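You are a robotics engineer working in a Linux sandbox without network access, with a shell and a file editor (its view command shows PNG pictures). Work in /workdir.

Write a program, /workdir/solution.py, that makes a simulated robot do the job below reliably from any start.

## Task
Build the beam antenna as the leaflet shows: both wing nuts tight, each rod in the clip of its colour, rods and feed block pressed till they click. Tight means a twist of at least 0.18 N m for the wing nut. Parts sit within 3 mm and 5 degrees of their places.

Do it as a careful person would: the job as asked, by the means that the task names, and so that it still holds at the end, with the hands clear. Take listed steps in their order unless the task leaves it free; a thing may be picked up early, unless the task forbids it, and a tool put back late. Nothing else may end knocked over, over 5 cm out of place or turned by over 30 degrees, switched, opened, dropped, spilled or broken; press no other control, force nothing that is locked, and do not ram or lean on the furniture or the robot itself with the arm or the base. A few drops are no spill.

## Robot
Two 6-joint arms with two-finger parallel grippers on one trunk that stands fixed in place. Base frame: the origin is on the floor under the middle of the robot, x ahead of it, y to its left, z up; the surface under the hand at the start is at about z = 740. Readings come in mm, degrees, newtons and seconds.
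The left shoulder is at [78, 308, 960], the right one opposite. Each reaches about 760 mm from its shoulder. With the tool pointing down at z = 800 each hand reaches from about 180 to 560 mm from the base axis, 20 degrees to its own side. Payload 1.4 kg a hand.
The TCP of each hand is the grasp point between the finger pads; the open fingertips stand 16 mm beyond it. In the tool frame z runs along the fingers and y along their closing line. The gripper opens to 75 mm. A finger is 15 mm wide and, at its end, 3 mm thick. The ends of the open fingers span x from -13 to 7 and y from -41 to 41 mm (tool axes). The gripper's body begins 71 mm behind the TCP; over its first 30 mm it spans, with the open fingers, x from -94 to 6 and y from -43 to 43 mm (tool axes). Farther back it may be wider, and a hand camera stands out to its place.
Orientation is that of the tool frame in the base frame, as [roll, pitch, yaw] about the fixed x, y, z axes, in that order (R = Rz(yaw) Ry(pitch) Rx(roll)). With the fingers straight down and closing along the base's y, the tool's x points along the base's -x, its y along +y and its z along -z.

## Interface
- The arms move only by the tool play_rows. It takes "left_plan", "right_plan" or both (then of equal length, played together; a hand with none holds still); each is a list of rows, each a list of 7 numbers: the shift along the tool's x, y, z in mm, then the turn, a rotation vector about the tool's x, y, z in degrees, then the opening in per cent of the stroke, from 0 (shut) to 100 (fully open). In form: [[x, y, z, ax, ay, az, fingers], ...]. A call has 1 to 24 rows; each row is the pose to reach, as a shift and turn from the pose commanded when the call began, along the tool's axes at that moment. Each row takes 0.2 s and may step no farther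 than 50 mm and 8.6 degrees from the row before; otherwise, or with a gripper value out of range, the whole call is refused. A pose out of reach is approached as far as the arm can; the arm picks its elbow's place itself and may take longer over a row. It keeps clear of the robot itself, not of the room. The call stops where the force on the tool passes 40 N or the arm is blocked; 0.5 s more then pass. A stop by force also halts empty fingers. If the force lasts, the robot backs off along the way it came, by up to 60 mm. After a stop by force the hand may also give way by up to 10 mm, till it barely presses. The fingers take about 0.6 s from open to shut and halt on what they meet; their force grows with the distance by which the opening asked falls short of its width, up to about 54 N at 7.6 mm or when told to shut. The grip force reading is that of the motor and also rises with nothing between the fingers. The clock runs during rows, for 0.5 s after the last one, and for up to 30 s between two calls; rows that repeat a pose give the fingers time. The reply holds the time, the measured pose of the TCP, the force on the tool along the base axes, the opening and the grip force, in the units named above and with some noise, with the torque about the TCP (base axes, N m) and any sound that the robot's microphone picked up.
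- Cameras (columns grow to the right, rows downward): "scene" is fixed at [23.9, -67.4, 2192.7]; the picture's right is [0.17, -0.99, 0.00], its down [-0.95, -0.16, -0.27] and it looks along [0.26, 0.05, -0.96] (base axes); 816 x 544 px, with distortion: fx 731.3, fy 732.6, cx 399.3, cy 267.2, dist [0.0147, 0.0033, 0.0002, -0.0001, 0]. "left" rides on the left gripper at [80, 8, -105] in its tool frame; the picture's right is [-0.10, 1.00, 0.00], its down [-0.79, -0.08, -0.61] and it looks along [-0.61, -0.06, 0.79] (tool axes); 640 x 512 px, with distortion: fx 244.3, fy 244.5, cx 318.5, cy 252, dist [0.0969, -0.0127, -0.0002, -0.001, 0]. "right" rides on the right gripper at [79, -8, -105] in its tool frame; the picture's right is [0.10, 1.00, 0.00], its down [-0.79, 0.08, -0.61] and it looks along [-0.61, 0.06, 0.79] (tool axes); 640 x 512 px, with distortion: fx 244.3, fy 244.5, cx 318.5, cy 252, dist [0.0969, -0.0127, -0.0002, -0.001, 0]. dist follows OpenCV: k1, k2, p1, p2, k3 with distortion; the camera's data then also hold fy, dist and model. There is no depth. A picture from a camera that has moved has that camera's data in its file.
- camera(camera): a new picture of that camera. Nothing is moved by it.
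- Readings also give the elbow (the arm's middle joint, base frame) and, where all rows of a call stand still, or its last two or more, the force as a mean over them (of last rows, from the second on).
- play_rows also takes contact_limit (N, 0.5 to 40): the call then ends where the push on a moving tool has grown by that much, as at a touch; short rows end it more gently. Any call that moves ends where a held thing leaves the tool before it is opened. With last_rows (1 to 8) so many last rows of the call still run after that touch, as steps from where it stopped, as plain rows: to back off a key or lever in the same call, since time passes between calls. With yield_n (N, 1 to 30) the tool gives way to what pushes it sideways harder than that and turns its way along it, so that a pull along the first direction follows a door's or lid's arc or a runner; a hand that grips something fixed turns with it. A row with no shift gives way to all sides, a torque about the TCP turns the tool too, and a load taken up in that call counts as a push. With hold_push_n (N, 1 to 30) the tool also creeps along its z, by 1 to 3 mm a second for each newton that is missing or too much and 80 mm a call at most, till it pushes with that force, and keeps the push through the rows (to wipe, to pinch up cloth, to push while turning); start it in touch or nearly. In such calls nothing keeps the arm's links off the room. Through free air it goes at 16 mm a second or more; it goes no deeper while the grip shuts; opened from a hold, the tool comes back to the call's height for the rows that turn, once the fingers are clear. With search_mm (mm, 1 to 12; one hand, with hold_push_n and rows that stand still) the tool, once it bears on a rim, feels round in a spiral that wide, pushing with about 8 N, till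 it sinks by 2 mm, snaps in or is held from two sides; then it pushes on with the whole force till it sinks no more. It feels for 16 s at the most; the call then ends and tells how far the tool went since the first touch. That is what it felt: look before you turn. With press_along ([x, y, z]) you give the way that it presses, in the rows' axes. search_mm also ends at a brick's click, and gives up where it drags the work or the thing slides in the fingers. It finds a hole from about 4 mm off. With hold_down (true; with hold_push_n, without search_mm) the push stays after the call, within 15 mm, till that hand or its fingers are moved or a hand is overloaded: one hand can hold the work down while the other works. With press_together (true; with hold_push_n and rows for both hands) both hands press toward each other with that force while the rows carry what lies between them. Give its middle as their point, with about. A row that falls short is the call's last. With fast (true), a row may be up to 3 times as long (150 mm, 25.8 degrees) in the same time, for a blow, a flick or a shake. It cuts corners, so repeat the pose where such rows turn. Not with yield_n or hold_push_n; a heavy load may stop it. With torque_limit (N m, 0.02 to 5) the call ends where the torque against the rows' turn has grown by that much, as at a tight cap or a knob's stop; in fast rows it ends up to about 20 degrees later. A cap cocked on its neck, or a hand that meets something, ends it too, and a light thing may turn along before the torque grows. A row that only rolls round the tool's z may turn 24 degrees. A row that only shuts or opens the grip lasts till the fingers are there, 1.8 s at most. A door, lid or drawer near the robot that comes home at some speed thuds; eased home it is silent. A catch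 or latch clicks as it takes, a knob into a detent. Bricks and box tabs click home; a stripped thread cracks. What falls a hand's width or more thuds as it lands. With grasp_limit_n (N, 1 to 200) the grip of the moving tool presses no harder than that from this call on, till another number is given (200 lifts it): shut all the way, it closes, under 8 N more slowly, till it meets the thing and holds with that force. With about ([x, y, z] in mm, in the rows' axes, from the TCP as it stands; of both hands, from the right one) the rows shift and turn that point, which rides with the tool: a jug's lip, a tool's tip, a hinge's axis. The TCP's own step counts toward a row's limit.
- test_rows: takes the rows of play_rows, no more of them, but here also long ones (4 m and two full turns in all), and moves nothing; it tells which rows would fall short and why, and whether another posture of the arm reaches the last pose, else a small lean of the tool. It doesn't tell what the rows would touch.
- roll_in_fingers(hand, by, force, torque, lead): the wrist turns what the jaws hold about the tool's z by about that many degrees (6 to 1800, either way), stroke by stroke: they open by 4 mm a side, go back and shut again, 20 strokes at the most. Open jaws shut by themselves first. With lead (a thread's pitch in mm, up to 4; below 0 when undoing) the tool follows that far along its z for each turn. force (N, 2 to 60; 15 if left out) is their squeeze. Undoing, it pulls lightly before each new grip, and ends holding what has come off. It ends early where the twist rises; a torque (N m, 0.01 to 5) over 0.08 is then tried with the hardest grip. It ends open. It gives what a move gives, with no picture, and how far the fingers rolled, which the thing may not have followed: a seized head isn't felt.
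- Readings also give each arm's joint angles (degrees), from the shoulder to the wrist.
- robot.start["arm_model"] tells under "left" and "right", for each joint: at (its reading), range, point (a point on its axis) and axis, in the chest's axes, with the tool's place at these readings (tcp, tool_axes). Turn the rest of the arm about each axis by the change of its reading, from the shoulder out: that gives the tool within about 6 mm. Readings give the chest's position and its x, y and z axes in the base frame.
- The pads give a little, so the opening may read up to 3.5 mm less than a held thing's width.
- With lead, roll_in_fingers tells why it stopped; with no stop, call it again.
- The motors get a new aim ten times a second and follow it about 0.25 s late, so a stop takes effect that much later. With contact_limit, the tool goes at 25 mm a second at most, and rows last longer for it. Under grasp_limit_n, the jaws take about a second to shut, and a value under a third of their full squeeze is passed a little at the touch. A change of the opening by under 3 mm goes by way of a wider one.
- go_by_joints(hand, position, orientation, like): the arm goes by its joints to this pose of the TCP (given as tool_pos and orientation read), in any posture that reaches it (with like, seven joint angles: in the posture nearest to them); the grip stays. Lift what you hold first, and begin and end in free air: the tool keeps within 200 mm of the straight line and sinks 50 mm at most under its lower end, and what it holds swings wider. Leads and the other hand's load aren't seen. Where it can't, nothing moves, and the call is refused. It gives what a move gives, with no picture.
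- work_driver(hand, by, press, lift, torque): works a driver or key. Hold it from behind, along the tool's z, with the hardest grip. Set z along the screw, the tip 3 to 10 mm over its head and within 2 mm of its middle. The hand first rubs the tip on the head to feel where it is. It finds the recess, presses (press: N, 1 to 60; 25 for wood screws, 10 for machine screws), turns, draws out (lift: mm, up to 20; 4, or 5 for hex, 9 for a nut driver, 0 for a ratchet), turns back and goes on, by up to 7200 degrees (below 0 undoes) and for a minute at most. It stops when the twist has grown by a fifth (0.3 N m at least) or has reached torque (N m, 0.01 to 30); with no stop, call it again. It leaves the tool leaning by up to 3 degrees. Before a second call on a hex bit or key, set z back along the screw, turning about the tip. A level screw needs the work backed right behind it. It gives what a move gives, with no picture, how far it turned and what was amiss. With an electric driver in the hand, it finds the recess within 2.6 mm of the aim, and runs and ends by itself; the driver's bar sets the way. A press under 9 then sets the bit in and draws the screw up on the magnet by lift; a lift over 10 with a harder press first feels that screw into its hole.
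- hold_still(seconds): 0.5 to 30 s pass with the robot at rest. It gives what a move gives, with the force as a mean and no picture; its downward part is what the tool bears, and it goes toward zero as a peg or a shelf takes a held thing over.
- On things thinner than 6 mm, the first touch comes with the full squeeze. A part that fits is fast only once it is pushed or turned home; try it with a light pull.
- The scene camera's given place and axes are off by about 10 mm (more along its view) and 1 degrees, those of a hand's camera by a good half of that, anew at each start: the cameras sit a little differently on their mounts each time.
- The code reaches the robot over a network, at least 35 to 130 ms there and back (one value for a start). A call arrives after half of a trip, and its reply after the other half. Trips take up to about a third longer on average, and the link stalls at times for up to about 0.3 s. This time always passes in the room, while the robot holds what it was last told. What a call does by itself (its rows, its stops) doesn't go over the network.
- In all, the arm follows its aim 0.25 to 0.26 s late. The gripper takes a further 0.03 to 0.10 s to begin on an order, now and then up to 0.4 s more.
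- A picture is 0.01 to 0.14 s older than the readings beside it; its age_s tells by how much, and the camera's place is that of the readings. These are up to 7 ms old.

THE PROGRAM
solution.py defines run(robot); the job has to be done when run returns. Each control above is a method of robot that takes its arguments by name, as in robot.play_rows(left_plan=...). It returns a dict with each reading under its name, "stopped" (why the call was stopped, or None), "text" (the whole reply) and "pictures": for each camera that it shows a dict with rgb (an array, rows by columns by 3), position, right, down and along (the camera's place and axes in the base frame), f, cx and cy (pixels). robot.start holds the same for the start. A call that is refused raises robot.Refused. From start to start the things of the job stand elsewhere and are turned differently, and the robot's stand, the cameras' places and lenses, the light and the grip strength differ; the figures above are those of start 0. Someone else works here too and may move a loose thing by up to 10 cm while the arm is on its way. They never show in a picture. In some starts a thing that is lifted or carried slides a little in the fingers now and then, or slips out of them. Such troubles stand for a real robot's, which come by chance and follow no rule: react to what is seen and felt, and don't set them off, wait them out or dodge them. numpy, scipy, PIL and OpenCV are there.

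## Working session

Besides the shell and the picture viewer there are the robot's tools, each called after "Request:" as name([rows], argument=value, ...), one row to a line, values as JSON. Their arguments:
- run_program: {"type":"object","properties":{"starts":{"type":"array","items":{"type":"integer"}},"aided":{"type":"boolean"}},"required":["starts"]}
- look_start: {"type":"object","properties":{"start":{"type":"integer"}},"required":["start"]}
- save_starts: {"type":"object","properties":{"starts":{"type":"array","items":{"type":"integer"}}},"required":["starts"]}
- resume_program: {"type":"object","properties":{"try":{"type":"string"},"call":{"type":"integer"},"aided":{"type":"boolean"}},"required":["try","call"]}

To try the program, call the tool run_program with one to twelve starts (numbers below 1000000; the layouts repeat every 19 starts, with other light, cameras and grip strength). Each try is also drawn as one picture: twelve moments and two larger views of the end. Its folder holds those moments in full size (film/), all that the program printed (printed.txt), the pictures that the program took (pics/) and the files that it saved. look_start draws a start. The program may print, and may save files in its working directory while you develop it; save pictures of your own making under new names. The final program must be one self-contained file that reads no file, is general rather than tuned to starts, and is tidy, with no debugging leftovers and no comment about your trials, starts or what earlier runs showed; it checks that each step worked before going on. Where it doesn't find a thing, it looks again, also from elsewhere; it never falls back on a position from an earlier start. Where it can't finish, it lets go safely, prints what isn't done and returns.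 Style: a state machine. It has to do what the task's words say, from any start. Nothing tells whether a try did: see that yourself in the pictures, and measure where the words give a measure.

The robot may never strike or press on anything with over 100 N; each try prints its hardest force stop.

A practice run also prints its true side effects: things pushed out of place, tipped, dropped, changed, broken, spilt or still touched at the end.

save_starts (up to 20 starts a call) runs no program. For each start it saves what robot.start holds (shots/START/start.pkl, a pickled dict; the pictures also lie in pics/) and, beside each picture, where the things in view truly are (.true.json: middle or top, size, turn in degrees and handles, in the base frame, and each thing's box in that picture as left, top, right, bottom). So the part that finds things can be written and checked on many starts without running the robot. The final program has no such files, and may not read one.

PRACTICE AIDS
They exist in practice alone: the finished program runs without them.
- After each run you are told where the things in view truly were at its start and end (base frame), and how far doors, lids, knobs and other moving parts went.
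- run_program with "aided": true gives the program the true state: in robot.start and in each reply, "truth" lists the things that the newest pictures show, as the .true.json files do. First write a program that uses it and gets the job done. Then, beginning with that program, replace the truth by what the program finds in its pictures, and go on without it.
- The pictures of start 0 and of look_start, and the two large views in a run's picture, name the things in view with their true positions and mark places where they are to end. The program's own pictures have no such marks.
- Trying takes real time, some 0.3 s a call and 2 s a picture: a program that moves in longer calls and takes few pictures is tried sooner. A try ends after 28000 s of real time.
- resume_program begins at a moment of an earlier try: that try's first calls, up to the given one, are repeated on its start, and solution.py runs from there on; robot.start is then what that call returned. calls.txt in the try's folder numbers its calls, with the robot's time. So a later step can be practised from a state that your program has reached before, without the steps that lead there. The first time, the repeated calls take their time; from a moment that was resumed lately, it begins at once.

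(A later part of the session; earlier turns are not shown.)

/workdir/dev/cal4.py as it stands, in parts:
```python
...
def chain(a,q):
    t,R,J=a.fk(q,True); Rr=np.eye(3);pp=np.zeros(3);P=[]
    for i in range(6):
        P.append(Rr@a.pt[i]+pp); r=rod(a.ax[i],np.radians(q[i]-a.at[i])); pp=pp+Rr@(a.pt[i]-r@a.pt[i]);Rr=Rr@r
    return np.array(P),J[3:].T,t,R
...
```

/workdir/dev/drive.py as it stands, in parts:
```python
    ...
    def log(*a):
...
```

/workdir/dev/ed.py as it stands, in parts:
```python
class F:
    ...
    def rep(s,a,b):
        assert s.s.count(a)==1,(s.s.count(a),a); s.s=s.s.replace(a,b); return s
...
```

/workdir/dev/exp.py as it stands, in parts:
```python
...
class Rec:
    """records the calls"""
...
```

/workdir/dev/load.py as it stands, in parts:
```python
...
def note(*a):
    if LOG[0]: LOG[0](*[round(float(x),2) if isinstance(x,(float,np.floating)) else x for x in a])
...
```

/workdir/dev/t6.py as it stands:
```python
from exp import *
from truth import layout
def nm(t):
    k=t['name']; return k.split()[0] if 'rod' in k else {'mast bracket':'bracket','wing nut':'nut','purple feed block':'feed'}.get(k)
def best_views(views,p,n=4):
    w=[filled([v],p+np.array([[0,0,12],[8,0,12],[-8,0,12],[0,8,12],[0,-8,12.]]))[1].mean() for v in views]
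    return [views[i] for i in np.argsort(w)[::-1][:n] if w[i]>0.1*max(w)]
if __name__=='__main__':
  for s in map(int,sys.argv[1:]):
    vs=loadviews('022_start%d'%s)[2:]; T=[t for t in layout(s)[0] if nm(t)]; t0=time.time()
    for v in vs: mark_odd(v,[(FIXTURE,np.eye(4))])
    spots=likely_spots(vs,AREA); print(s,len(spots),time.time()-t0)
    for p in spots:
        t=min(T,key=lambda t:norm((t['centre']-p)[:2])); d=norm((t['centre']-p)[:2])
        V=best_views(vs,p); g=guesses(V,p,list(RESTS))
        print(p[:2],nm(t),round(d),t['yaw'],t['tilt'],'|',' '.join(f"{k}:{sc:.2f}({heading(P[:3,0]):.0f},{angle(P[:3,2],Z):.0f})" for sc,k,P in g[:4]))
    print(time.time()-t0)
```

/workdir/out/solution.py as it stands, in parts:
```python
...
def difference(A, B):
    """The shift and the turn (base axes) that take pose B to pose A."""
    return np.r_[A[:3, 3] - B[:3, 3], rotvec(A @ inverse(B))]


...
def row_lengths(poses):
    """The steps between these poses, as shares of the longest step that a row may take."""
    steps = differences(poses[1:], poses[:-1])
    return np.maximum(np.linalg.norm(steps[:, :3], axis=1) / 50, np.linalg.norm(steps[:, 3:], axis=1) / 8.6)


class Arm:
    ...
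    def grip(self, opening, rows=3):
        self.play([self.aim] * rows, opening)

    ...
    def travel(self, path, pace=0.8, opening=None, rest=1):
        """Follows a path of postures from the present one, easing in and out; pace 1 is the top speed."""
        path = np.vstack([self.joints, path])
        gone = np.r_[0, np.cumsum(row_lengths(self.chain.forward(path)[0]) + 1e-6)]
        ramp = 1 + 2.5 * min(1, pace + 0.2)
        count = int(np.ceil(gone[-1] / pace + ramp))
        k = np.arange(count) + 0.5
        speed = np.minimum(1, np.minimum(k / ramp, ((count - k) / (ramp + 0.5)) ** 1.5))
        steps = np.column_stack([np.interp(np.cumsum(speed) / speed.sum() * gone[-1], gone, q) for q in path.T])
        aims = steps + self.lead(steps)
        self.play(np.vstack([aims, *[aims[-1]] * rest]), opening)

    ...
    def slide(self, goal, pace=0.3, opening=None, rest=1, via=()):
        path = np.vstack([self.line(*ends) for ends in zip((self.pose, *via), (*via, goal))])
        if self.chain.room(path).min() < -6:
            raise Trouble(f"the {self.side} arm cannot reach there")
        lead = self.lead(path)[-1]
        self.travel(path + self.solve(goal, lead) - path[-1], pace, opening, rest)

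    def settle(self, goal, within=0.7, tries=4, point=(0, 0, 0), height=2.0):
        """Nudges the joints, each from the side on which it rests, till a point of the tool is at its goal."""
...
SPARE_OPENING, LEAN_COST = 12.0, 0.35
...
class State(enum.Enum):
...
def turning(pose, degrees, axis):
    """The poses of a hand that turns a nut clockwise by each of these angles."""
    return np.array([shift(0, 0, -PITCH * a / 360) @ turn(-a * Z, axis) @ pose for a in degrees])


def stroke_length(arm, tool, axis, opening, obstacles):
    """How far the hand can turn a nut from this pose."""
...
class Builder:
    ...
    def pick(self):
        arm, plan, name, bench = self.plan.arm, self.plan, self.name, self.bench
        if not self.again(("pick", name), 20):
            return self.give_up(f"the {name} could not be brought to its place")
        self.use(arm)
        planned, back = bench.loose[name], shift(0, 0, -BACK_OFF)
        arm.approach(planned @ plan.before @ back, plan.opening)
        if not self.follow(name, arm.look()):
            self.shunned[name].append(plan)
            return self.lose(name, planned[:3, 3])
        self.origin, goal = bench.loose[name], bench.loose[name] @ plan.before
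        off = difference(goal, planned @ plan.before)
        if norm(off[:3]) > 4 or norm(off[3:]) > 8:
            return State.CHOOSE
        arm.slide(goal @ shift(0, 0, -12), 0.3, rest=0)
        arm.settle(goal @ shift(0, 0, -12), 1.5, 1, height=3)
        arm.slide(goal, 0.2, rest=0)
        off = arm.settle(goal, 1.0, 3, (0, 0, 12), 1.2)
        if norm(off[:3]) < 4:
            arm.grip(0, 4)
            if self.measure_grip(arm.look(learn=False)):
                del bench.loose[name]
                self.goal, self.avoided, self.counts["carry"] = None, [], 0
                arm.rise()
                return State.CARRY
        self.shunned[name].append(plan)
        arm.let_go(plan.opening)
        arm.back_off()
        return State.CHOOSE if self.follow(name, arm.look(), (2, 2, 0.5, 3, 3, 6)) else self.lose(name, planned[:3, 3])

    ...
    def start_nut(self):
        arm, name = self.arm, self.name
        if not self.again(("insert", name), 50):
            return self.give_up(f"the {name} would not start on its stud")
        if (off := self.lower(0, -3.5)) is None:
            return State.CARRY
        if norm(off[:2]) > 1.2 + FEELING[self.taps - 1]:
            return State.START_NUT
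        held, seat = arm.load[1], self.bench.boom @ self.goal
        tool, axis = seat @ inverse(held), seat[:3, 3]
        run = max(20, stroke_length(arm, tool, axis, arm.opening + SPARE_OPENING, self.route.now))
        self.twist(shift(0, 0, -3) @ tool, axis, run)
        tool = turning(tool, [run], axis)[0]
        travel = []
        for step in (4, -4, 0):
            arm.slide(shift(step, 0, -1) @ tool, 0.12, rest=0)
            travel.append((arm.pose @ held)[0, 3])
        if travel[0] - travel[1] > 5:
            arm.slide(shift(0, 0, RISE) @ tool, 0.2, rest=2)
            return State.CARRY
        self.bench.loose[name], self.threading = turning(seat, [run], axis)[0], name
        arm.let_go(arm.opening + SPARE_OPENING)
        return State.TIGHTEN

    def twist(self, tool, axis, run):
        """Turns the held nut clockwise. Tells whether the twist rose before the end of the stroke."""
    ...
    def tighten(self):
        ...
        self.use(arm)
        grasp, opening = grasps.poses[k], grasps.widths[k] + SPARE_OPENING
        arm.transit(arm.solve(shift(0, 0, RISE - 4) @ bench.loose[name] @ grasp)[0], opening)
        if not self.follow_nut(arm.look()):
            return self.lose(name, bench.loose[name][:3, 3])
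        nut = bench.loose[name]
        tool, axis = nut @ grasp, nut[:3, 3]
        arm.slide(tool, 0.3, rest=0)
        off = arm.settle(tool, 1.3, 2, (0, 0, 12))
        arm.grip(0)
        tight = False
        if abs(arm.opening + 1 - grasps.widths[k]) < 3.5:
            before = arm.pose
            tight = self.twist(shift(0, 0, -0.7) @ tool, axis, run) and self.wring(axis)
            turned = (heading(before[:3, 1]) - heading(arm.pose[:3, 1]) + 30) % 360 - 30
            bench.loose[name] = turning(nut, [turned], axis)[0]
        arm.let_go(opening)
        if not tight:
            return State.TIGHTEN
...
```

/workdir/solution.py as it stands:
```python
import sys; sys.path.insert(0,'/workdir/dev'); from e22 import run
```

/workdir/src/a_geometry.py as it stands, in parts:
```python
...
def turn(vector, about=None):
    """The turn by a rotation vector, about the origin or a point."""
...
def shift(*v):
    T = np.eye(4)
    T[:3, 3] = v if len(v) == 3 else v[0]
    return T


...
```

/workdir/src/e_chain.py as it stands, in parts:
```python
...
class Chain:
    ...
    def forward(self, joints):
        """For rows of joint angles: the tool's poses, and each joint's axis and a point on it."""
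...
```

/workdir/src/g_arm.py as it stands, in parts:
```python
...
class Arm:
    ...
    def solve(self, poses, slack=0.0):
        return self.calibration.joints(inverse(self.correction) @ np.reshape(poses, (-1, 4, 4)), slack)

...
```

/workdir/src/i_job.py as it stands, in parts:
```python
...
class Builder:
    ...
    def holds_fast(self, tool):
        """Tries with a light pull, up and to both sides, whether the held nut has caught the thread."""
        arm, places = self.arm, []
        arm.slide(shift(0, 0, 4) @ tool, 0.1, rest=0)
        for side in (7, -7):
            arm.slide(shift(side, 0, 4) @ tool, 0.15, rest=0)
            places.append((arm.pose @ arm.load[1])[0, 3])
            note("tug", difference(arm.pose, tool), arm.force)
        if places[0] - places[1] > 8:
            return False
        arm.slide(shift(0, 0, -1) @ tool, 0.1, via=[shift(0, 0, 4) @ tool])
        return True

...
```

```bash
cd /workdir/dev && cat > t30.py <<'E'
from drive import *
import sys
run,cp,b_=sys.argv[1],int(sys.argv[2]),int(sys.argv[3])
b,st=pickle.load(open(f'/workdir/runs/{run}/cp/{cp}.pkl','rb'))
C=pickle.load(open(f'/workdir/runs/{run}/calls.pkl','rb'))
np.set_printoptions(precision=1,suppress=True,linewidth=220)
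a=b.arm; T=a.chain.forward(a.aim)[0][0]
for n in range(cp+1,b_+1):
    name,k,r=C[n-1]
    if name!='play_rows' or a.side+'_plan' not in k: continue
    p=np.array(k[a.side+'_plan'])[-1]
    S=shift(p[:3])@turn(p[3:6]); T=T@S
    q=a.chain.solve(T[None])[0]; m=np.array(r[a.side+'_joint angles'])[a.chain.used]
    print(n,'aim',q,'meas',m,'aim-meas',q-m,'F',r[a.side+'_wrist_force'],len(k[a.side+'_plan']),r['t'])
E
python t30.py 027_start13 102 125; python t30.py 027_start13 143 158; python t30.py 027_start5 124 137
```

```text
104 aim [ 0.9 53.5 61.8 48.7 89.8 -0. ] meas [ 1.1 52.5 62.2 49.  90.1  0.3] aim-meas [-0.2  1.  -0.4 -0.3 -0.3 -0.3] F [-0.5, 0.4, 0.5] 7 197.4
106 aim [ 1.8 54.3 63.9 46.9 90.7  0.8] meas [ 1.4 53.2 63.3 47.7 90.3  0.8] aim-meas [ 0.4  1.1  0.6 -0.8  0.4 -0. ] F [0.1, 1.1, 3.9] 7 199.7
108 aim [ -0.9  66.   39.4  76.9  70.1 -86.7] meas [ -0.7  65.4  39.1  77.   70.4 -86.2] aim-meas [-0.2  0.6  0.3 -0.1 -0.3 -0.5] F [-5.1, -0.8, 0.2] 13 203.0
109 aim [ -1.1  64.2  37.9  78.5  70.  -86.7] meas [ -0.8  65.5  38.5  77.6  70.5 -86.3] aim-meas [-0.3 -1.3 -0.6  0.9 -0.5 -0.4] F [0.8, -1.5, -2.8] 3 204.1
110 aim [ -0.3  70.4  29.1  82.7  70.  -86.7] meas [ -0.4  71.5  28.8  84.7  70.5 -86.5] aim-meas [ 0.1 -1.1  0.3 -2.  -0.5 -0.2] F [0.2, 1.1, -2.1] 3 205.3
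111 aim [ -1.1  61.   45.3  74.7  70.  -86.1] meas [ -0.8  60.4  45.3  70.6  70.4 -86.6] aim-meas [-0.3  0.6 -0.   4.1 -0.4  0.5] F [-0.3, -2.2, -1.2] 5 206.8
112 aim [ -0.3  66.   40.   76.7  70.8 -86. ] meas [ -0.5  64.8  40.3  76.5  70.6 -86.3] aim-meas [ 0.2  1.2 -0.3  0.2  0.2  0.3] F [-0.7, -0.7, 1.6] 11 209.6
113 aim [ -1.1  66.   37.9  78.5  70.  -86.7] meas [ -0.8  65.9  38.1  77.9  70.4 -86.5] aim-meas [-0.3  0.1 -0.2  0.6 -0.4 -0.2] F [-1.1, -1.1, -1.2] 3 210.7
114 aim [ -0.3  70.4  29.1  82.7  70.  -86. ] meas [ -0.5  71.   29.4  83.6  70.5 -86.4] aim-meas [ 0.2 -0.6 -0.3 -0.9 -0.5  0.4] F [-0.8, -0.9, -1.2] 4 212.0
115 aim [ -1.1  61.   45.3  74.7  70.  -86.1] meas [ -0.8  61.2  44.   71.5  70.4 -86.4] aim-meas [-0.3 -0.2  1.3  3.2 -0.4  0.3] F [-0.7, -0.7, 0.3] 4 213.4
116 aim [ -0.3  66.   40.   76.7  70.8 -86.7] meas [ -0.5  64.9  40.2  76.6  70.6 -86.4] aim-meas [ 0.2  1.1 -0.2  0.1  0.2 -0.3] F [0.0, 0.2, 2.8] 10 215.9
117 aim [ -0.3  66.   40.   76.7  70.8 -86.7] meas [ -0.5  65.5  39.6  76.9  70.5 -86.4] aim-meas [ 0.2  0.5  0.4 -0.2  0.3 -0.3] F [-1.3, 0.4, 0.3] 3 217.3
118 aim [ -1.1  66.8  33.2  82.7  70.  -86.7] meas [ -0.8  66.8  35.5  80.9  70.4 -86.6] aim-meas [-0.3 -0.  -2.3  1.8 -0.4 -0.1] F [-0.2, 0.5, -0.5] 6 219.1
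119 aim [ 1.8 51.2 65.6 47.6 92.1  5.2] meas [ 1.5 50.6 65.  48.  91.7  5. ] aim-meas [ 0.3  0.6  0.6 -0.4  0.4  0.2] F [0.0, 0.1, 0.6] 19 223.9
121 aim [ 2.  52.5 68.3 43.6 92.3  4.4] meas [ 1.8 51.8 67.7 44.1 91.9  4.8] aim-meas [ 0.2  0.7  0.6 -0.5  0.4 -0.4] F [-0.3, -0.8, 1.7] 4 225.5
122 aim [ 2.  52.5 68.3 43.6 92.3  4.4] meas [ 1.9 51.9 67.6 44.1 92.3  4.8] aim-meas [ 0.1  0.6  0.7 -0.5 -0.  -0.4] F [-1.4, 0.5, 0.5] 3 226.8
123 aim [ -1.1  65.9  40.9  75.7  69.3 -87.4] meas [ -0.9  64.8  42.   74.7  69.8 -86.6] aim-meas [-0.2  1.1 -1.1  1.  -0.5 -0.8] F [-2.9, -1.0, -1.1] 14 230.2
124 aim [ -1.1  65.9  40.9  75.7  69.3 -87.4] meas [ -0.9  65.3  41.1  75.7  69.8 -86.8] aim-meas [-0.2  0.6 -0.2  0.  -0.5 -0.6] F [-2.7, -0.1, 0.5] 3 231.5
125 aim [ -0.3  66.1  35.7  80.9  70.2 -86.4] meas [ -0.6  66.   37.3  79.9  69.9 -86.9] aim-meas [ 0.3  0.1 -1.6  1.   0.3  0.5] F [0.1, 0.8, -0.8] 6 233.3
145 aim [ 7.4 50.5 65.3 47.1 92.9  6.3] meas [ 7.7 51.  64.9 47.6 92.5  6.4] aim-meas [-0.3 -0.5  0.4 -0.5  0.4 -0.1] F [2.1, 0.4, 0.0] 7 267.6
147 aim [ 8.3 53.1 66.3 45.3 92.1  6.9] meas [ 8.  52.  65.6 46.3 92.3  6.6] aim-meas [ 0.3  1.1  0.7 -1.  -0.2  0.3] F [-0.3, 0.5, 3.6] 7 269.8
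149 aim [  5.5  65.6  40.4  74.   69.9 -79.6] meas [  5.7  64.7  40.5  73.9  70.5 -78.8] aim-meas [-0.2  0.9 -0.1  0.1 -0.6 -0.8] F [-3.9, 0.9, 0.4] 13 273.2
150 aim [  5.3  63.8  38.9  75.5  69.9 -79.6] meas [  5.5  65.1  39.6  74.6  70.4 -79.6] aim-meas [-0.2 -1.3 -0.7  0.9 -0.5 -0. ] F [-2.6, 0.6, -4.0] 3 274.3
151 aim [  6.1  69.8  30.6  79.6  69.9 -79. ] meas [  5.8  69.2  31.6  79.4  70.4 -79.3] aim-meas [ 0.3  0.6 -1.   0.2 -0.5  0.3] F [0.5, 0.9, -2.1] 3 275.5
152 aim [  5.4  60.6  46.1  71.8  69.9 -78.9] meas [  5.6  61.3  45.2  69.4  70.3 -79.3] aim-meas [-0.2 -0.7  0.9  2.4 -0.4  0.4] F [-0.9, -1.6, 0.0] 4 276.8
153 aim [  6.2  65.6  41.   73.7  69.9 -79.6] meas [  5.8  64.1  41.8  73.2  70.4 -79.3] aim-meas [ 0.4  1.5 -0.8  0.5 -0.5 -0.3] F [0.8, 0.6, 1.5] 8 278.9
154 aim [  5.3  65.6  38.9  75.5  69.9 -79.6] meas [  5.5  65.3  39.3  74.8  70.3 -79.5] aim-meas [-0.2  0.3 -0.4  0.7 -0.4 -0.1] F [-2.4, 0.0, -2.0] 3 280.1
155 aim [  6.1  69.8  30.6  79.6  69.9 -79. ] meas [  5.8  69.1  31.7  79.3  70.3 -79.3] aim-meas [ 0.3  0.7 -1.1  0.3 -0.4  0.3] F [-2.9, 1.1, -0.6] 3 281.4
156 aim [  5.4  60.6  46.1  71.8  69.9 -78.9] meas [  5.5  60.5  46.   68.4  70.3 -79.3] aim-meas [-0.1  0.1  0.1  3.4 -0.4  0.4] F [-0.1, -1.5, 1.1] 4 282.8
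157 aim [  6.2  65.6  41.   73.7  69.9 -79.6] meas [  5.8  64.   41.9  73.   70.3 -79.4] aim-meas [ 0.4  1.6 -0.9  0.7 -0.4 -0.2] F [1.4, 0.6, 3.6] 10 285.4
158 aim [  6.2  65.6  41.   73.7  69.9 -79.6] meas [  5.9  64.7  41.9  73.3  70.2 -79.4] aim-meas [ 0.3  0.9 -0.9  0.4 -0.3 -0.2] F [0.5, -0.6, 0.0] 3 286.7Traceback (most recent call last):
  File "/workdir/dev/t30.py", line 4, in <module>
    b,st=pickle.load(open(f'/workdir/runs/{run}/cp/{cp}.pkl','rb'))
                     ~~~~^^^^^^^^^^^^^^^^^^^^^^^^^^^^^^^^^^^^^^^^^
FileNotFoundError: [Errno 2] No such file or directory: '/workdir/runs/027_start5/cp/124.pkl'
```

```bash
cd /workdir/dev && sed -i "s/'F',r\[a.side+'_wrist_force'\]/'F',r[a.side+'_wrist_force'],r[a.side+'_torque']/" t30.py && python t30.py 027_start13 102 119 | cut -c75-; python - <<'E'
import pickle
C=pickle.load(open('/workdir/runs/027_start13/calls.pkl','rb'))
for n in (110,111): print(C[n-1][1], C[n-1][2]['text'])
E
```

```text
3] aim-meas [-0.2  1.  -0.4 -0.3 -0.3 -0.3] F [-0.5, 0.4, 0.5] [0.0, 0.02, 0.0] 7 197.4
8] aim-meas [ 0.4  1.1  0.6 -0.8  0.4 -0. ] F [0.1, 1.1, 3.9] [0.01, 0.02, -0.03] 7 199.7
   70.4 -86.2] aim-meas [-0.2  0.6  0.3 -0.1 -0.3 -0.5] F [-5.1, -0.8, 0.2] [0.12, 0.0, 0.05] 13 203.0
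6  70.5 -86.3] aim-meas [-0.3 -1.3 -0.6  0.9 -0.5 -0.4] F [0.8, -1.5, -2.8] [0.13, -0.02, -0.01] 3 204.1
7  70.5 -86.5] aim-meas [ 0.1 -1.1  0.3 -2.  -0.5 -0.2] F [0.2, 1.1, -2.1] [0.07, 0.05, 0.03] 3 205.3
6  70.4 -86.6] aim-meas [-0.3  0.6 -0.   4.1 -0.4  0.5] F [-0.3, -2.2, -1.2] [0.13, -0.1, -0.03] 5 206.8
5  70.6 -86.3] aim-meas [ 0.2  1.2 -0.3  0.2  0.2  0.3] F [-0.7, -0.7, 1.6] [-0.04, 0.04, 0.01] 11 209.6
9  70.4 -86.5] aim-meas [-0.3  0.1 -0.2  0.6 -0.4 -0.2] F [-1.1, -1.1, -1.2] [0.11, 0.02, 0.04] 3 210.7
6  70.5 -86.4] aim-meas [ 0.2 -0.6 -0.3 -0.9 -0.5  0.4] F [-0.8, -0.9, -1.2] [0.11, 0.04, -0.01] 4 212.0
5  70.4 -86.4] aim-meas [-0.3 -0.2  1.3  3.2 -0.4  0.3] F [-0.7, -0.7, 0.3] [0.02, -0.18, 0.11] 4 213.4
6  70.6 -86.4] aim-meas [ 0.2  1.1 -0.2  0.1  0.2 -0.3] F [0.0, 0.2, 2.8] [-0.06, 0.02, -0.02] 10 215.9
9  70.5 -86.4] aim-meas [ 0.2  0.5  0.4 -0.2  0.3 -0.3] F [-1.3, 0.4, 0.3] [0.0, 0.03, -0.01] 3 217.3
9  70.4 -86.6] aim-meas [-0.3 -0.  -2.3  1.8 -0.4 -0.1] F [-0.2, 0.5, -0.5] [-0.04, 0.01, 0.01] 6 219.1
 ] aim-meas [ 0.3  0.6  0.6 -0.4  0.4  0.2] F [0.0, 0.1, 0.6] [0.02, 0.03, 0.0] 19 223.9
{'left_plan': [[0.465, -0.9394, 17.8675, 1.7877, 0.2129, 0.0188, 0.0], [-1.877, 2.484, 16.3127, 1.826, 0.1399, 0.1883, 0.0], [-2.3128, 3.0216, 16.0361, 1.8334, 0.1259, 0.2209, 0.0]]} t: 205.3
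left_tool_pos: [558.6, 289.7, 814.9]
left_orientation: [-173.5, 19.0, 95.9]
left_wrist_force: [0.2, 1.1, -2.1]
left_torque: [0.07, 0.05, 0.03]
left_grip_width: 30.8
left_finger_force: 50.0
left_joint angles: [-0.4, 71.5, 0.0, 28.8, 84.7, 70.5, -86.5]
left_elbow: [330.0, 301.7, 1044.0]
right_tool_pos: [263.9, -471.1, 997.1]
right_orientation: [-179.8, 4.3, 140.1]
right_wrist_force: [0.4, -0.9, 0.2]
right_torque: [-0.02, 0.02, 0.0]
right_grip_width: 42.8
right_finger_force: 0.1
right_joint angles: [-39.9, 4.5, 0.0, 95.5, 75.8, 90.2, 0.1]
right_elbow: [91.0, -325.9, 1222.9]
left joints allow a turn about the tool's z of: [30.0, 0.0]
chest position: [-0.0, 0.1, 960.0]
chest axes: [[1.0, 0.0, 0.0], [0.0, 1.0, 0.0], [0.0, 0.0, 1.0]]
{'left_plan': [[5.1574, -7.0682, -0.5564, 1.3481, 0.2804, -0.988, 0.0], [5.7086, -9.0484, -4.3692, 0.3746, 0.1454, -1.5171, 0.0], [5.0969, -10.9928, -8.7273, -0.8079, -0.0216, -1.2388, 0.0], [4.5661, -12.0825, -10.8095, -1.3953, -0.1035, -1.0643, 0.0], [4.4682, -12.321, -11.2016, -1.5083, -0.1192, -1.0307, 0.0]]} t: 206.8
left_tool_pos: [575.2, 292.9, 837.0]
left_orientation: [177.3, 19.8, 93.1]
left_wrist_force: [-0.3, -2.2, -1.2]
left_torque: [0.13, -0.1, -0.03]
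left_grip_width: 30.8
left_finger_force: 49.5
left_joint angles: [-0.8, 60.4, 0.0, 45.3, 70.6, 70.4, -86.6]
left_elbow: [309.0, 303.9, 1089.9]
right_tool_pos: [263.9, -471.0, 997.1]
right_orientation: [-179.8, 4.3, 140.1]
right_wrist_force: [0.8, 0.3, 0.4]
right_torque: [0.01, 0.01, -0.02]
right_grip_width: 42.8
right_finger_force: 0.1
right_joint angles: [-39.9, 4.5, 0.0, 95.5, 75.8, 90.2, 0.1]
right_elbow: [91.0, -325.9, 1222.9]
left joints allow a turn about the tool's z of: [30.0, -30.0]
chest position: [0.1, 0.1, 960.0]
chest axes: [[1.0, 0.0, -0.0001], [0.0, 1.0, 0.0], [0.0001, 0.0, 1.0]]
```

```bash
cd /workdir && cat > dev/e23.py <<'E'
"""lag near the stretched elbow"""
from drive import *
def run(robot):
    R=Rec(robot); C=pickle.load(open('/workdir/runs/027_start13/calls.pkl','rb'))
    def tell_(n,r):
        R.log(n,r['left_joint angles'],r['left_tool_pos'],r['left_orientation'],r['left_wrist_force'],r['left_torque'],[(t['name'][:8],t['centre'],t['tilt']) for t in R.truth if t['name'] in('antenna boom','wing nut') and t['centre'][2]>770])
    for n in (109,110,111,112):
        r=R.play_rows(**C[n-1][1]); tell_(n,r)
        for i in range(2):
            r=R.hold_still(seconds=.5); tell_('  hold',r)
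        R.camera(camera='left'); tell_('  cam',r)
E
echo "import sys; sys.path.insert(0,'/workdir/dev'); from e23 import run" > solution.py
```

```text
(no output)
```

Request:
resume_program(try="027_start13", call=108, aided=true)

```text
start 13: the program ran to its end; ended at 218 s after 16 calls; force stops 0; side effects: antenna nut1 is still touched; picture: runs/028_start13/film.png
truly, at the start (base frame, mm): mast bracket middle [377.0, 56.0, 758.0], turned -3.0 degrees; black antenna rod middle [343.0, 371.0, 752.0], turned 5.0 degrees; white antenna rod middle [400.0, -244.0, 768.0], turned -35.0 degrees; brown antenna rod middle [692.0, 319.0, 764.0], turned 93.0 degrees; red antenna rod middle [562.0, -338.0, 764.0], turned 13.0 degrees; orange antenna rod middle [411.0, 143.0, 764.0], turned 58.0 degrees; yellow antenna rod middle [633.0, -306.0, 764.0], turned 11.0 degrees; green antenna rod middle [528.0, 415.0, 764.0], turned -171.0 degrees; blue antenna rod middle [500.0, -268.0, 768.0], turned 0.0 degrees; purple feed block middle [469.0, -60.0, 767.0], turned -160.0 degrees; wing nut middle [475.0, -13.0, 762.0], turned 173.0 degrees; wing nut middle [630.0, -92.0, 762.0], turned -98.0 degrees; antenna boom middle [560.0, 70.0, 782.0], turned -90.0 degrees; beam antenna work board middle [535.0, 70.0, 759.0], turned -90.0 degrees
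truly, at the end (base frame, mm): mast bracket middle [558.0, 260.0, 792.0], turned 90.0 degrees; black antenna rod middle [343.0, 371.0, 752.0], turned 5.0 degrees; white antenna rod middle [400.0, -244.0, 768.0], turned -35.0 degrees; brown antenna rod middle [453.0, 305.0, 764.0], turned 21.0 degrees; red antenna rod middle [562.0, -338.0, 764.0], turned 13.0 degrees; orange antenna rod middle [411.0, 143.0, 764.0], turned 58.0 degrees; yellow antenna rod middle [633.0, -306.0, 764.0], turned 11.0 degrees; green antenna rod middle [528.0, 415.0, 764.0], turned -171.0 degrees; blue antenna rod middle [500.0, -268.0, 768.0], turned 0.0 degrees; purple feed block middle [469.0, -60.0, 767.0], turned -160.0 degrees; wing nut middle [475.0, -13.0, 762.0], turned 173.0 degrees; wing nut middle [559.0, 288.0, 807.0], turned -175.0 degrees; antenna boom middle [560.0, 70.0, 782.0], turned -90.0 degrees; beam antenna work board middle [535.0, 70.0, 759.0], turned -90.0 degrees; clothes brush middle [855.0, 380.0, 757.0], turned -170.0 degrees; beam antenna leaflet middle [835.0, 57.0, 873.0], turned -96.0 degrees
```

```bash
cd /workdir && cat runs/028_start13/log.txt | cut -c1-300
```

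```text
[1 204.1] 109 [-0.8, 65.5, 0.0, 38.5, 77.6, 70.5, -86.3] [562.8, 292.4, 823.2] [-177.0, 19.4, 95.2] [0.0, 0.0, -3.0] [0.12, -0.01, 0.02] [('wing nut', [559.0, 287.0, 808.0], 0), ('antenna ', [559.0, 69.0, 782.0], 0)]
[2 205.2]   hold [-0.8, 65.5, 0.0, 38.5, 77.6, 70.5, -86.3] [562.8, 292.4, 823.2] [-177.0, 19.4, 95.2] [-0.5, -0.5, -3.0] [0.07, -0.01, 0.0] [('wing nut', [559.0, 287.0, 808.0], 0), ('antenna ', [559.0, 69.0, 782.0], 0)]
[3 206.2]   hold [-0.8, 65.5, 0.0, 38.5, 77.6, 70.5, -86.3] [562.8, 292.4, 823.3] [-177.0, 19.4, 95.2] [0.4, -1.9, -3.0] [0.08, -0.02, 0.03] [('wing nut', [559.0, 287.0, 808.0], 0), ('antenna ', [559.0, 69.0, 782.0], 0)]
[4 206.2]   cam [-0.8, 65.5, 0.0, 38.5, 77.6, 70.5, -86.3] [562.8, 292.4, 823.3] [-177.0, 19.4, 95.2] [0.4, -1.9, -3.0] [0.08, -0.02, 0.03] [('wing nut', [559.0, 287.0, 808.0], 0), ('antenna ', [559.0, 69.0, 782.0], 0)]
[5 207.4] 110 [-0.4, 71.3, 0.0, 29.0, 84.1, 70.4, -86.4] [560.6, 289.8, 815.7] [-174.1, 19.2, 95.8] [2.3, 0.9, -2.4] [-0.06, 0.02, 0.0] [('wing nut', [561.0, 287.0, 807.0], 1), ('antenna ', [560.0, 69.0, 782.0], 1)]
[6 208.4]   hold [-0.5, 70.9, 0.0, 28.1, 83.4, 70.4, -86.4] [567.9, 289.9, 822.5] [-176.2, 19.3, 95.1] [3.3, 0.9, 2.2] [-0.06, -0.03, 0.02] [('wing nut', [561.0, 287.0, 807.0], 0), ('antenna ', [560.0, 69.0, 782.0], 0)]
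[7 209.5]   hold [-0.5, 70.8, 0.0, 28.1, 83.4, 70.4, -86.4] [567.9, 289.9, 822.5] [-176.2, 19.3, 95.1] [3.2, 0.6, 3.0] [0.01, -0.01, 0.03] [('wing nut', [561.0, 287.0, 807.0], 0), ('antenna ', [560.0, 69.0, 782.0], 0)]
[8 209.5]   cam [-0.5, 70.8, 0.0, 28.1, 83.4, 70.4, -86.4] [567.9, 289.9, 822.5] [-176.2, 19.3, 95.1] [3.2, 0.6, 3.0] [0.01, -0.01, 0.03] [('wing nut', [561.0, 287.0, 807.0], 0), ('antenna ', [560.0, 69.0, 782.0], 0)]
[9 211.1] 111 [-0.8, 60.3, 0.0, 45.0, 70.3, 70.3, -86.5] [577.5, 292.7, 838.9] [176.6, 19.9, 93.0] [3.2, -0.4, 1.9] [0.07, -0.1, 0.01] [('wing nut', [559.0, 287.0, 807.0], 3), ('antenna ', [559.0, 69.0, 782.0], 3)]
[10 212.1]   hold [-0.8, 60.5, 0.0, 47.4, 72.0, 70.6, -86.4] [558.6, 293.4, 826.1] [-178.7, 19.3, 94.6] [-2.6, -1.2, -4.3] [0.1, -0.06, -0.03] [('wing nut', [558.0, 288.0, 812.0], 2), ('antenna ', [559.0, 70.0, 784.0], 2)]
[11 213.2]   hold [-0.8, 60.5, 0.0, 47.4, 72.1, 70.6, -86.4] [558.6, 293.4, 826.2] [-178.7, 19.3, 94.6] [-3.6, -0.7, -3.9] [0.11, -0.1, 0.01] [('wing nut', [558.0, 288.0, 812.0], 2), ('antenna ', [559.0, 70.0, 784.0], 2)]
[12 213.2]   cam [-0.8, 60.5, 0.0, 47.4, 72.1, 70.6, -86.4] [558.6, 293.4, 826.2] [-178.7, 19.3, 94.6] [-3.6, -0.7, -3.9] [0.11, -0.1, 0.01] [('wing nut', [558.0, 288.0, 812.0], 2), ('antenna ', [559.0, 70.0, 784.0], 2)]
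[13 216.0] 112 [-0.5, 65.1, 0.0, 39.6, 76.9, 70.7, -86.2] [561.9, 291.1, 821.2] [-177.0, 19.2, 95.1] [-1.2, 0.4, 1.4] [-0.12, 0.05, -0.02] [('wing nut', [559.0, 288.0, 807.0], 0), ('antenna ', [560.0, 70.0, 782.0], 0)]
[14 217.0]   hold [-0.5, 65.1, 0.0, 39.6, 76.9, 70.7, -86.2] [561.9, 291.1, 821.2] [-177.0, 19.2, 95.1] [-0.6, 0.7, 1.7] [-0.04, 0.02, -0.02] [('wing nut', [559.0, 288.0, 807.0], 0), ('antenna ', [560.0, 70.0, 782.0], 0)]
[15 218.1]   hold [-0.5, 65.1, 0.0, 39.6, 76.9, 70.7, -86.2] [561.9, 291.1, 821.2] [-177.0, 19.2, 95.1] [-2.3, 0.2, 2.2] [-0.01, 0.01, 0.01] [('wing nut', [559.0, 288.0, 807.0], 0), ('antenna ', [560.0, 70.0, 782.0], 0)]
[16 218.1]   cam [-0.5, 65.1, 0.0, 39.6, 76.9, 70.7, -86.2] [561.9, 291.1, 821.2] [-177.0, 19.2, 95.1] [-2.3, 0.2, 2.2] [-0.01, 0.01, 0.01] [('wing nut', [559.0, 288.0, 807.0], 0), ('antenna ', [560.0, 70.0, 782.0], 0)]
```

```bash
cd /workdir && cat dev/ed.py
cd dev && python - <<'E'
from ed import *
with F('g_arm') as f:
    f.rep("""        gone = np.r_[0, np.cumsum(row_lengths(self.chain.forward(path)[0]) + 1e-6)]
""","""        bends = abs(np.diff(path[:, 2])) / 12
        gone = np.r_[0, np.cumsum(np.maximum(row_lengths(self.chain.forward(path)[0]), bends) + 1e-6)]
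""")
with F('i_job') as f:
    f.rep("""        run = max(20, stroke_length(arm, tool, axis, arm.opening + SPARE_OPENING, self.route.now))
        self.twist(shift(0, 0, -3) @ tool, axis, run)
        tool = turning(tool, [run], axis)[0]
        note("started", run, difference(arm.pose, tool), arm.force, arm.torque)
""","""        run = max(30, stroke_length(arm, tool, axis, arm.opening + SPARE_OPENING, self.route.now))
        first = min(40, run // 2)
        self.twist(shift(0, 0, -3) @ tool, axis, first)
        tool = turning(tool, [first], axis)[0]
        note("started", run, difference(arm.pose, tool), arm.force, arm.torque)
""")
    f.rep("""            return State.CARRY
        self.bench.loose[name], self.threading = turning(seat""","""            return State.CARRY
        self.twist(shift(0, 0, -1) @ tool, axis, run - first)
        self.bench.loose[name], self.threading = turning(seat""")
    f.rep("""            arm.slide(shift(side, 0, 4) @ tool, 0.15, rest=0)
""","""            arm.slide(shift(side, 0, 4) @ tool, 0.15)
""")
    f.rep("""        off = arm.settle(tool, 1.3, 2, (0, 0, 12))
        arm.grip(0)
        note("stroke", arm.side, run, grasps.angles[k], arm.opening, off)""","""        arm.settle(tool, 1.3, 2, (0, 0, 12))
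        note("stroke", arm.side, run, grasps.angles[k], difference(tool, arm.pose))
        arm.grip(0)""")
E
cd .. && cat stub.py && cp stub.py solution.py && cat dev/t8.py | head -40
```

```text
class F:
    def __init__(s,n):
        import glob; s.p=glob.glob(f'/workdir/src/{n}*.py')[0]; s.s=open(s.p).read()
    def rep(s,a,b):
        assert s.s.count(a)==1,(s.s.count(a),a); s.s=s.s.replace(a,b); return s
    def cut(s,a,b,new):
        assert s.s.count(a)==1,(s.s.count(a),a); i=s.s.index(a); j=s.s.index(b,i); s.s=s.s[:i]+new+s.s[j:]; return s
    def __enter__(s): return s
    def __exit__(s,*e):
        if not e[0]: open(s.p,'w').write(s.s)
import sys; sys.path.insert(0,'/workdir/dev'); from drive import driver; run=driver()
from t6 import *
NAMES=['bracket','nut 1','nut 2','feed',*CLIPS]
for s in map(int,sys.argv[1:]):
    vs=loadviews('022_start%d'%s)[2:]; T=[t for t in layout(s)[0] if nm(t)]; t0=time.time()
    for v in vs: v.odd=None
    bench=pickle.load(open(f'cp_survey{s}.pkl','rb'))[2]['bench']
    found,left=find_parts(vs,NAMES,bench); out=[]
    for n in NAMES:
        r=found.get(n)
        if r is None: out.append(n+':MISS'); continue
        d,t=min(((norm(carry(r.pose,shape_of(n).middle)-t['centre']),t['tilt']) for t in T if nm(t)==r.name))
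        if not r.sure or d>1.7 or abs(t-angle(r.pose[:3,2],Z))>4: out.append(f"{n}:{r.score:.2f}/{r.margin:.2f} d{d:.1f} t{t:.0f}/{angle(r.pose[:3,2],Z):.0f}")
    print(s,round(time.time()-t0),len(left),' | '.join(out),flush=True)
```

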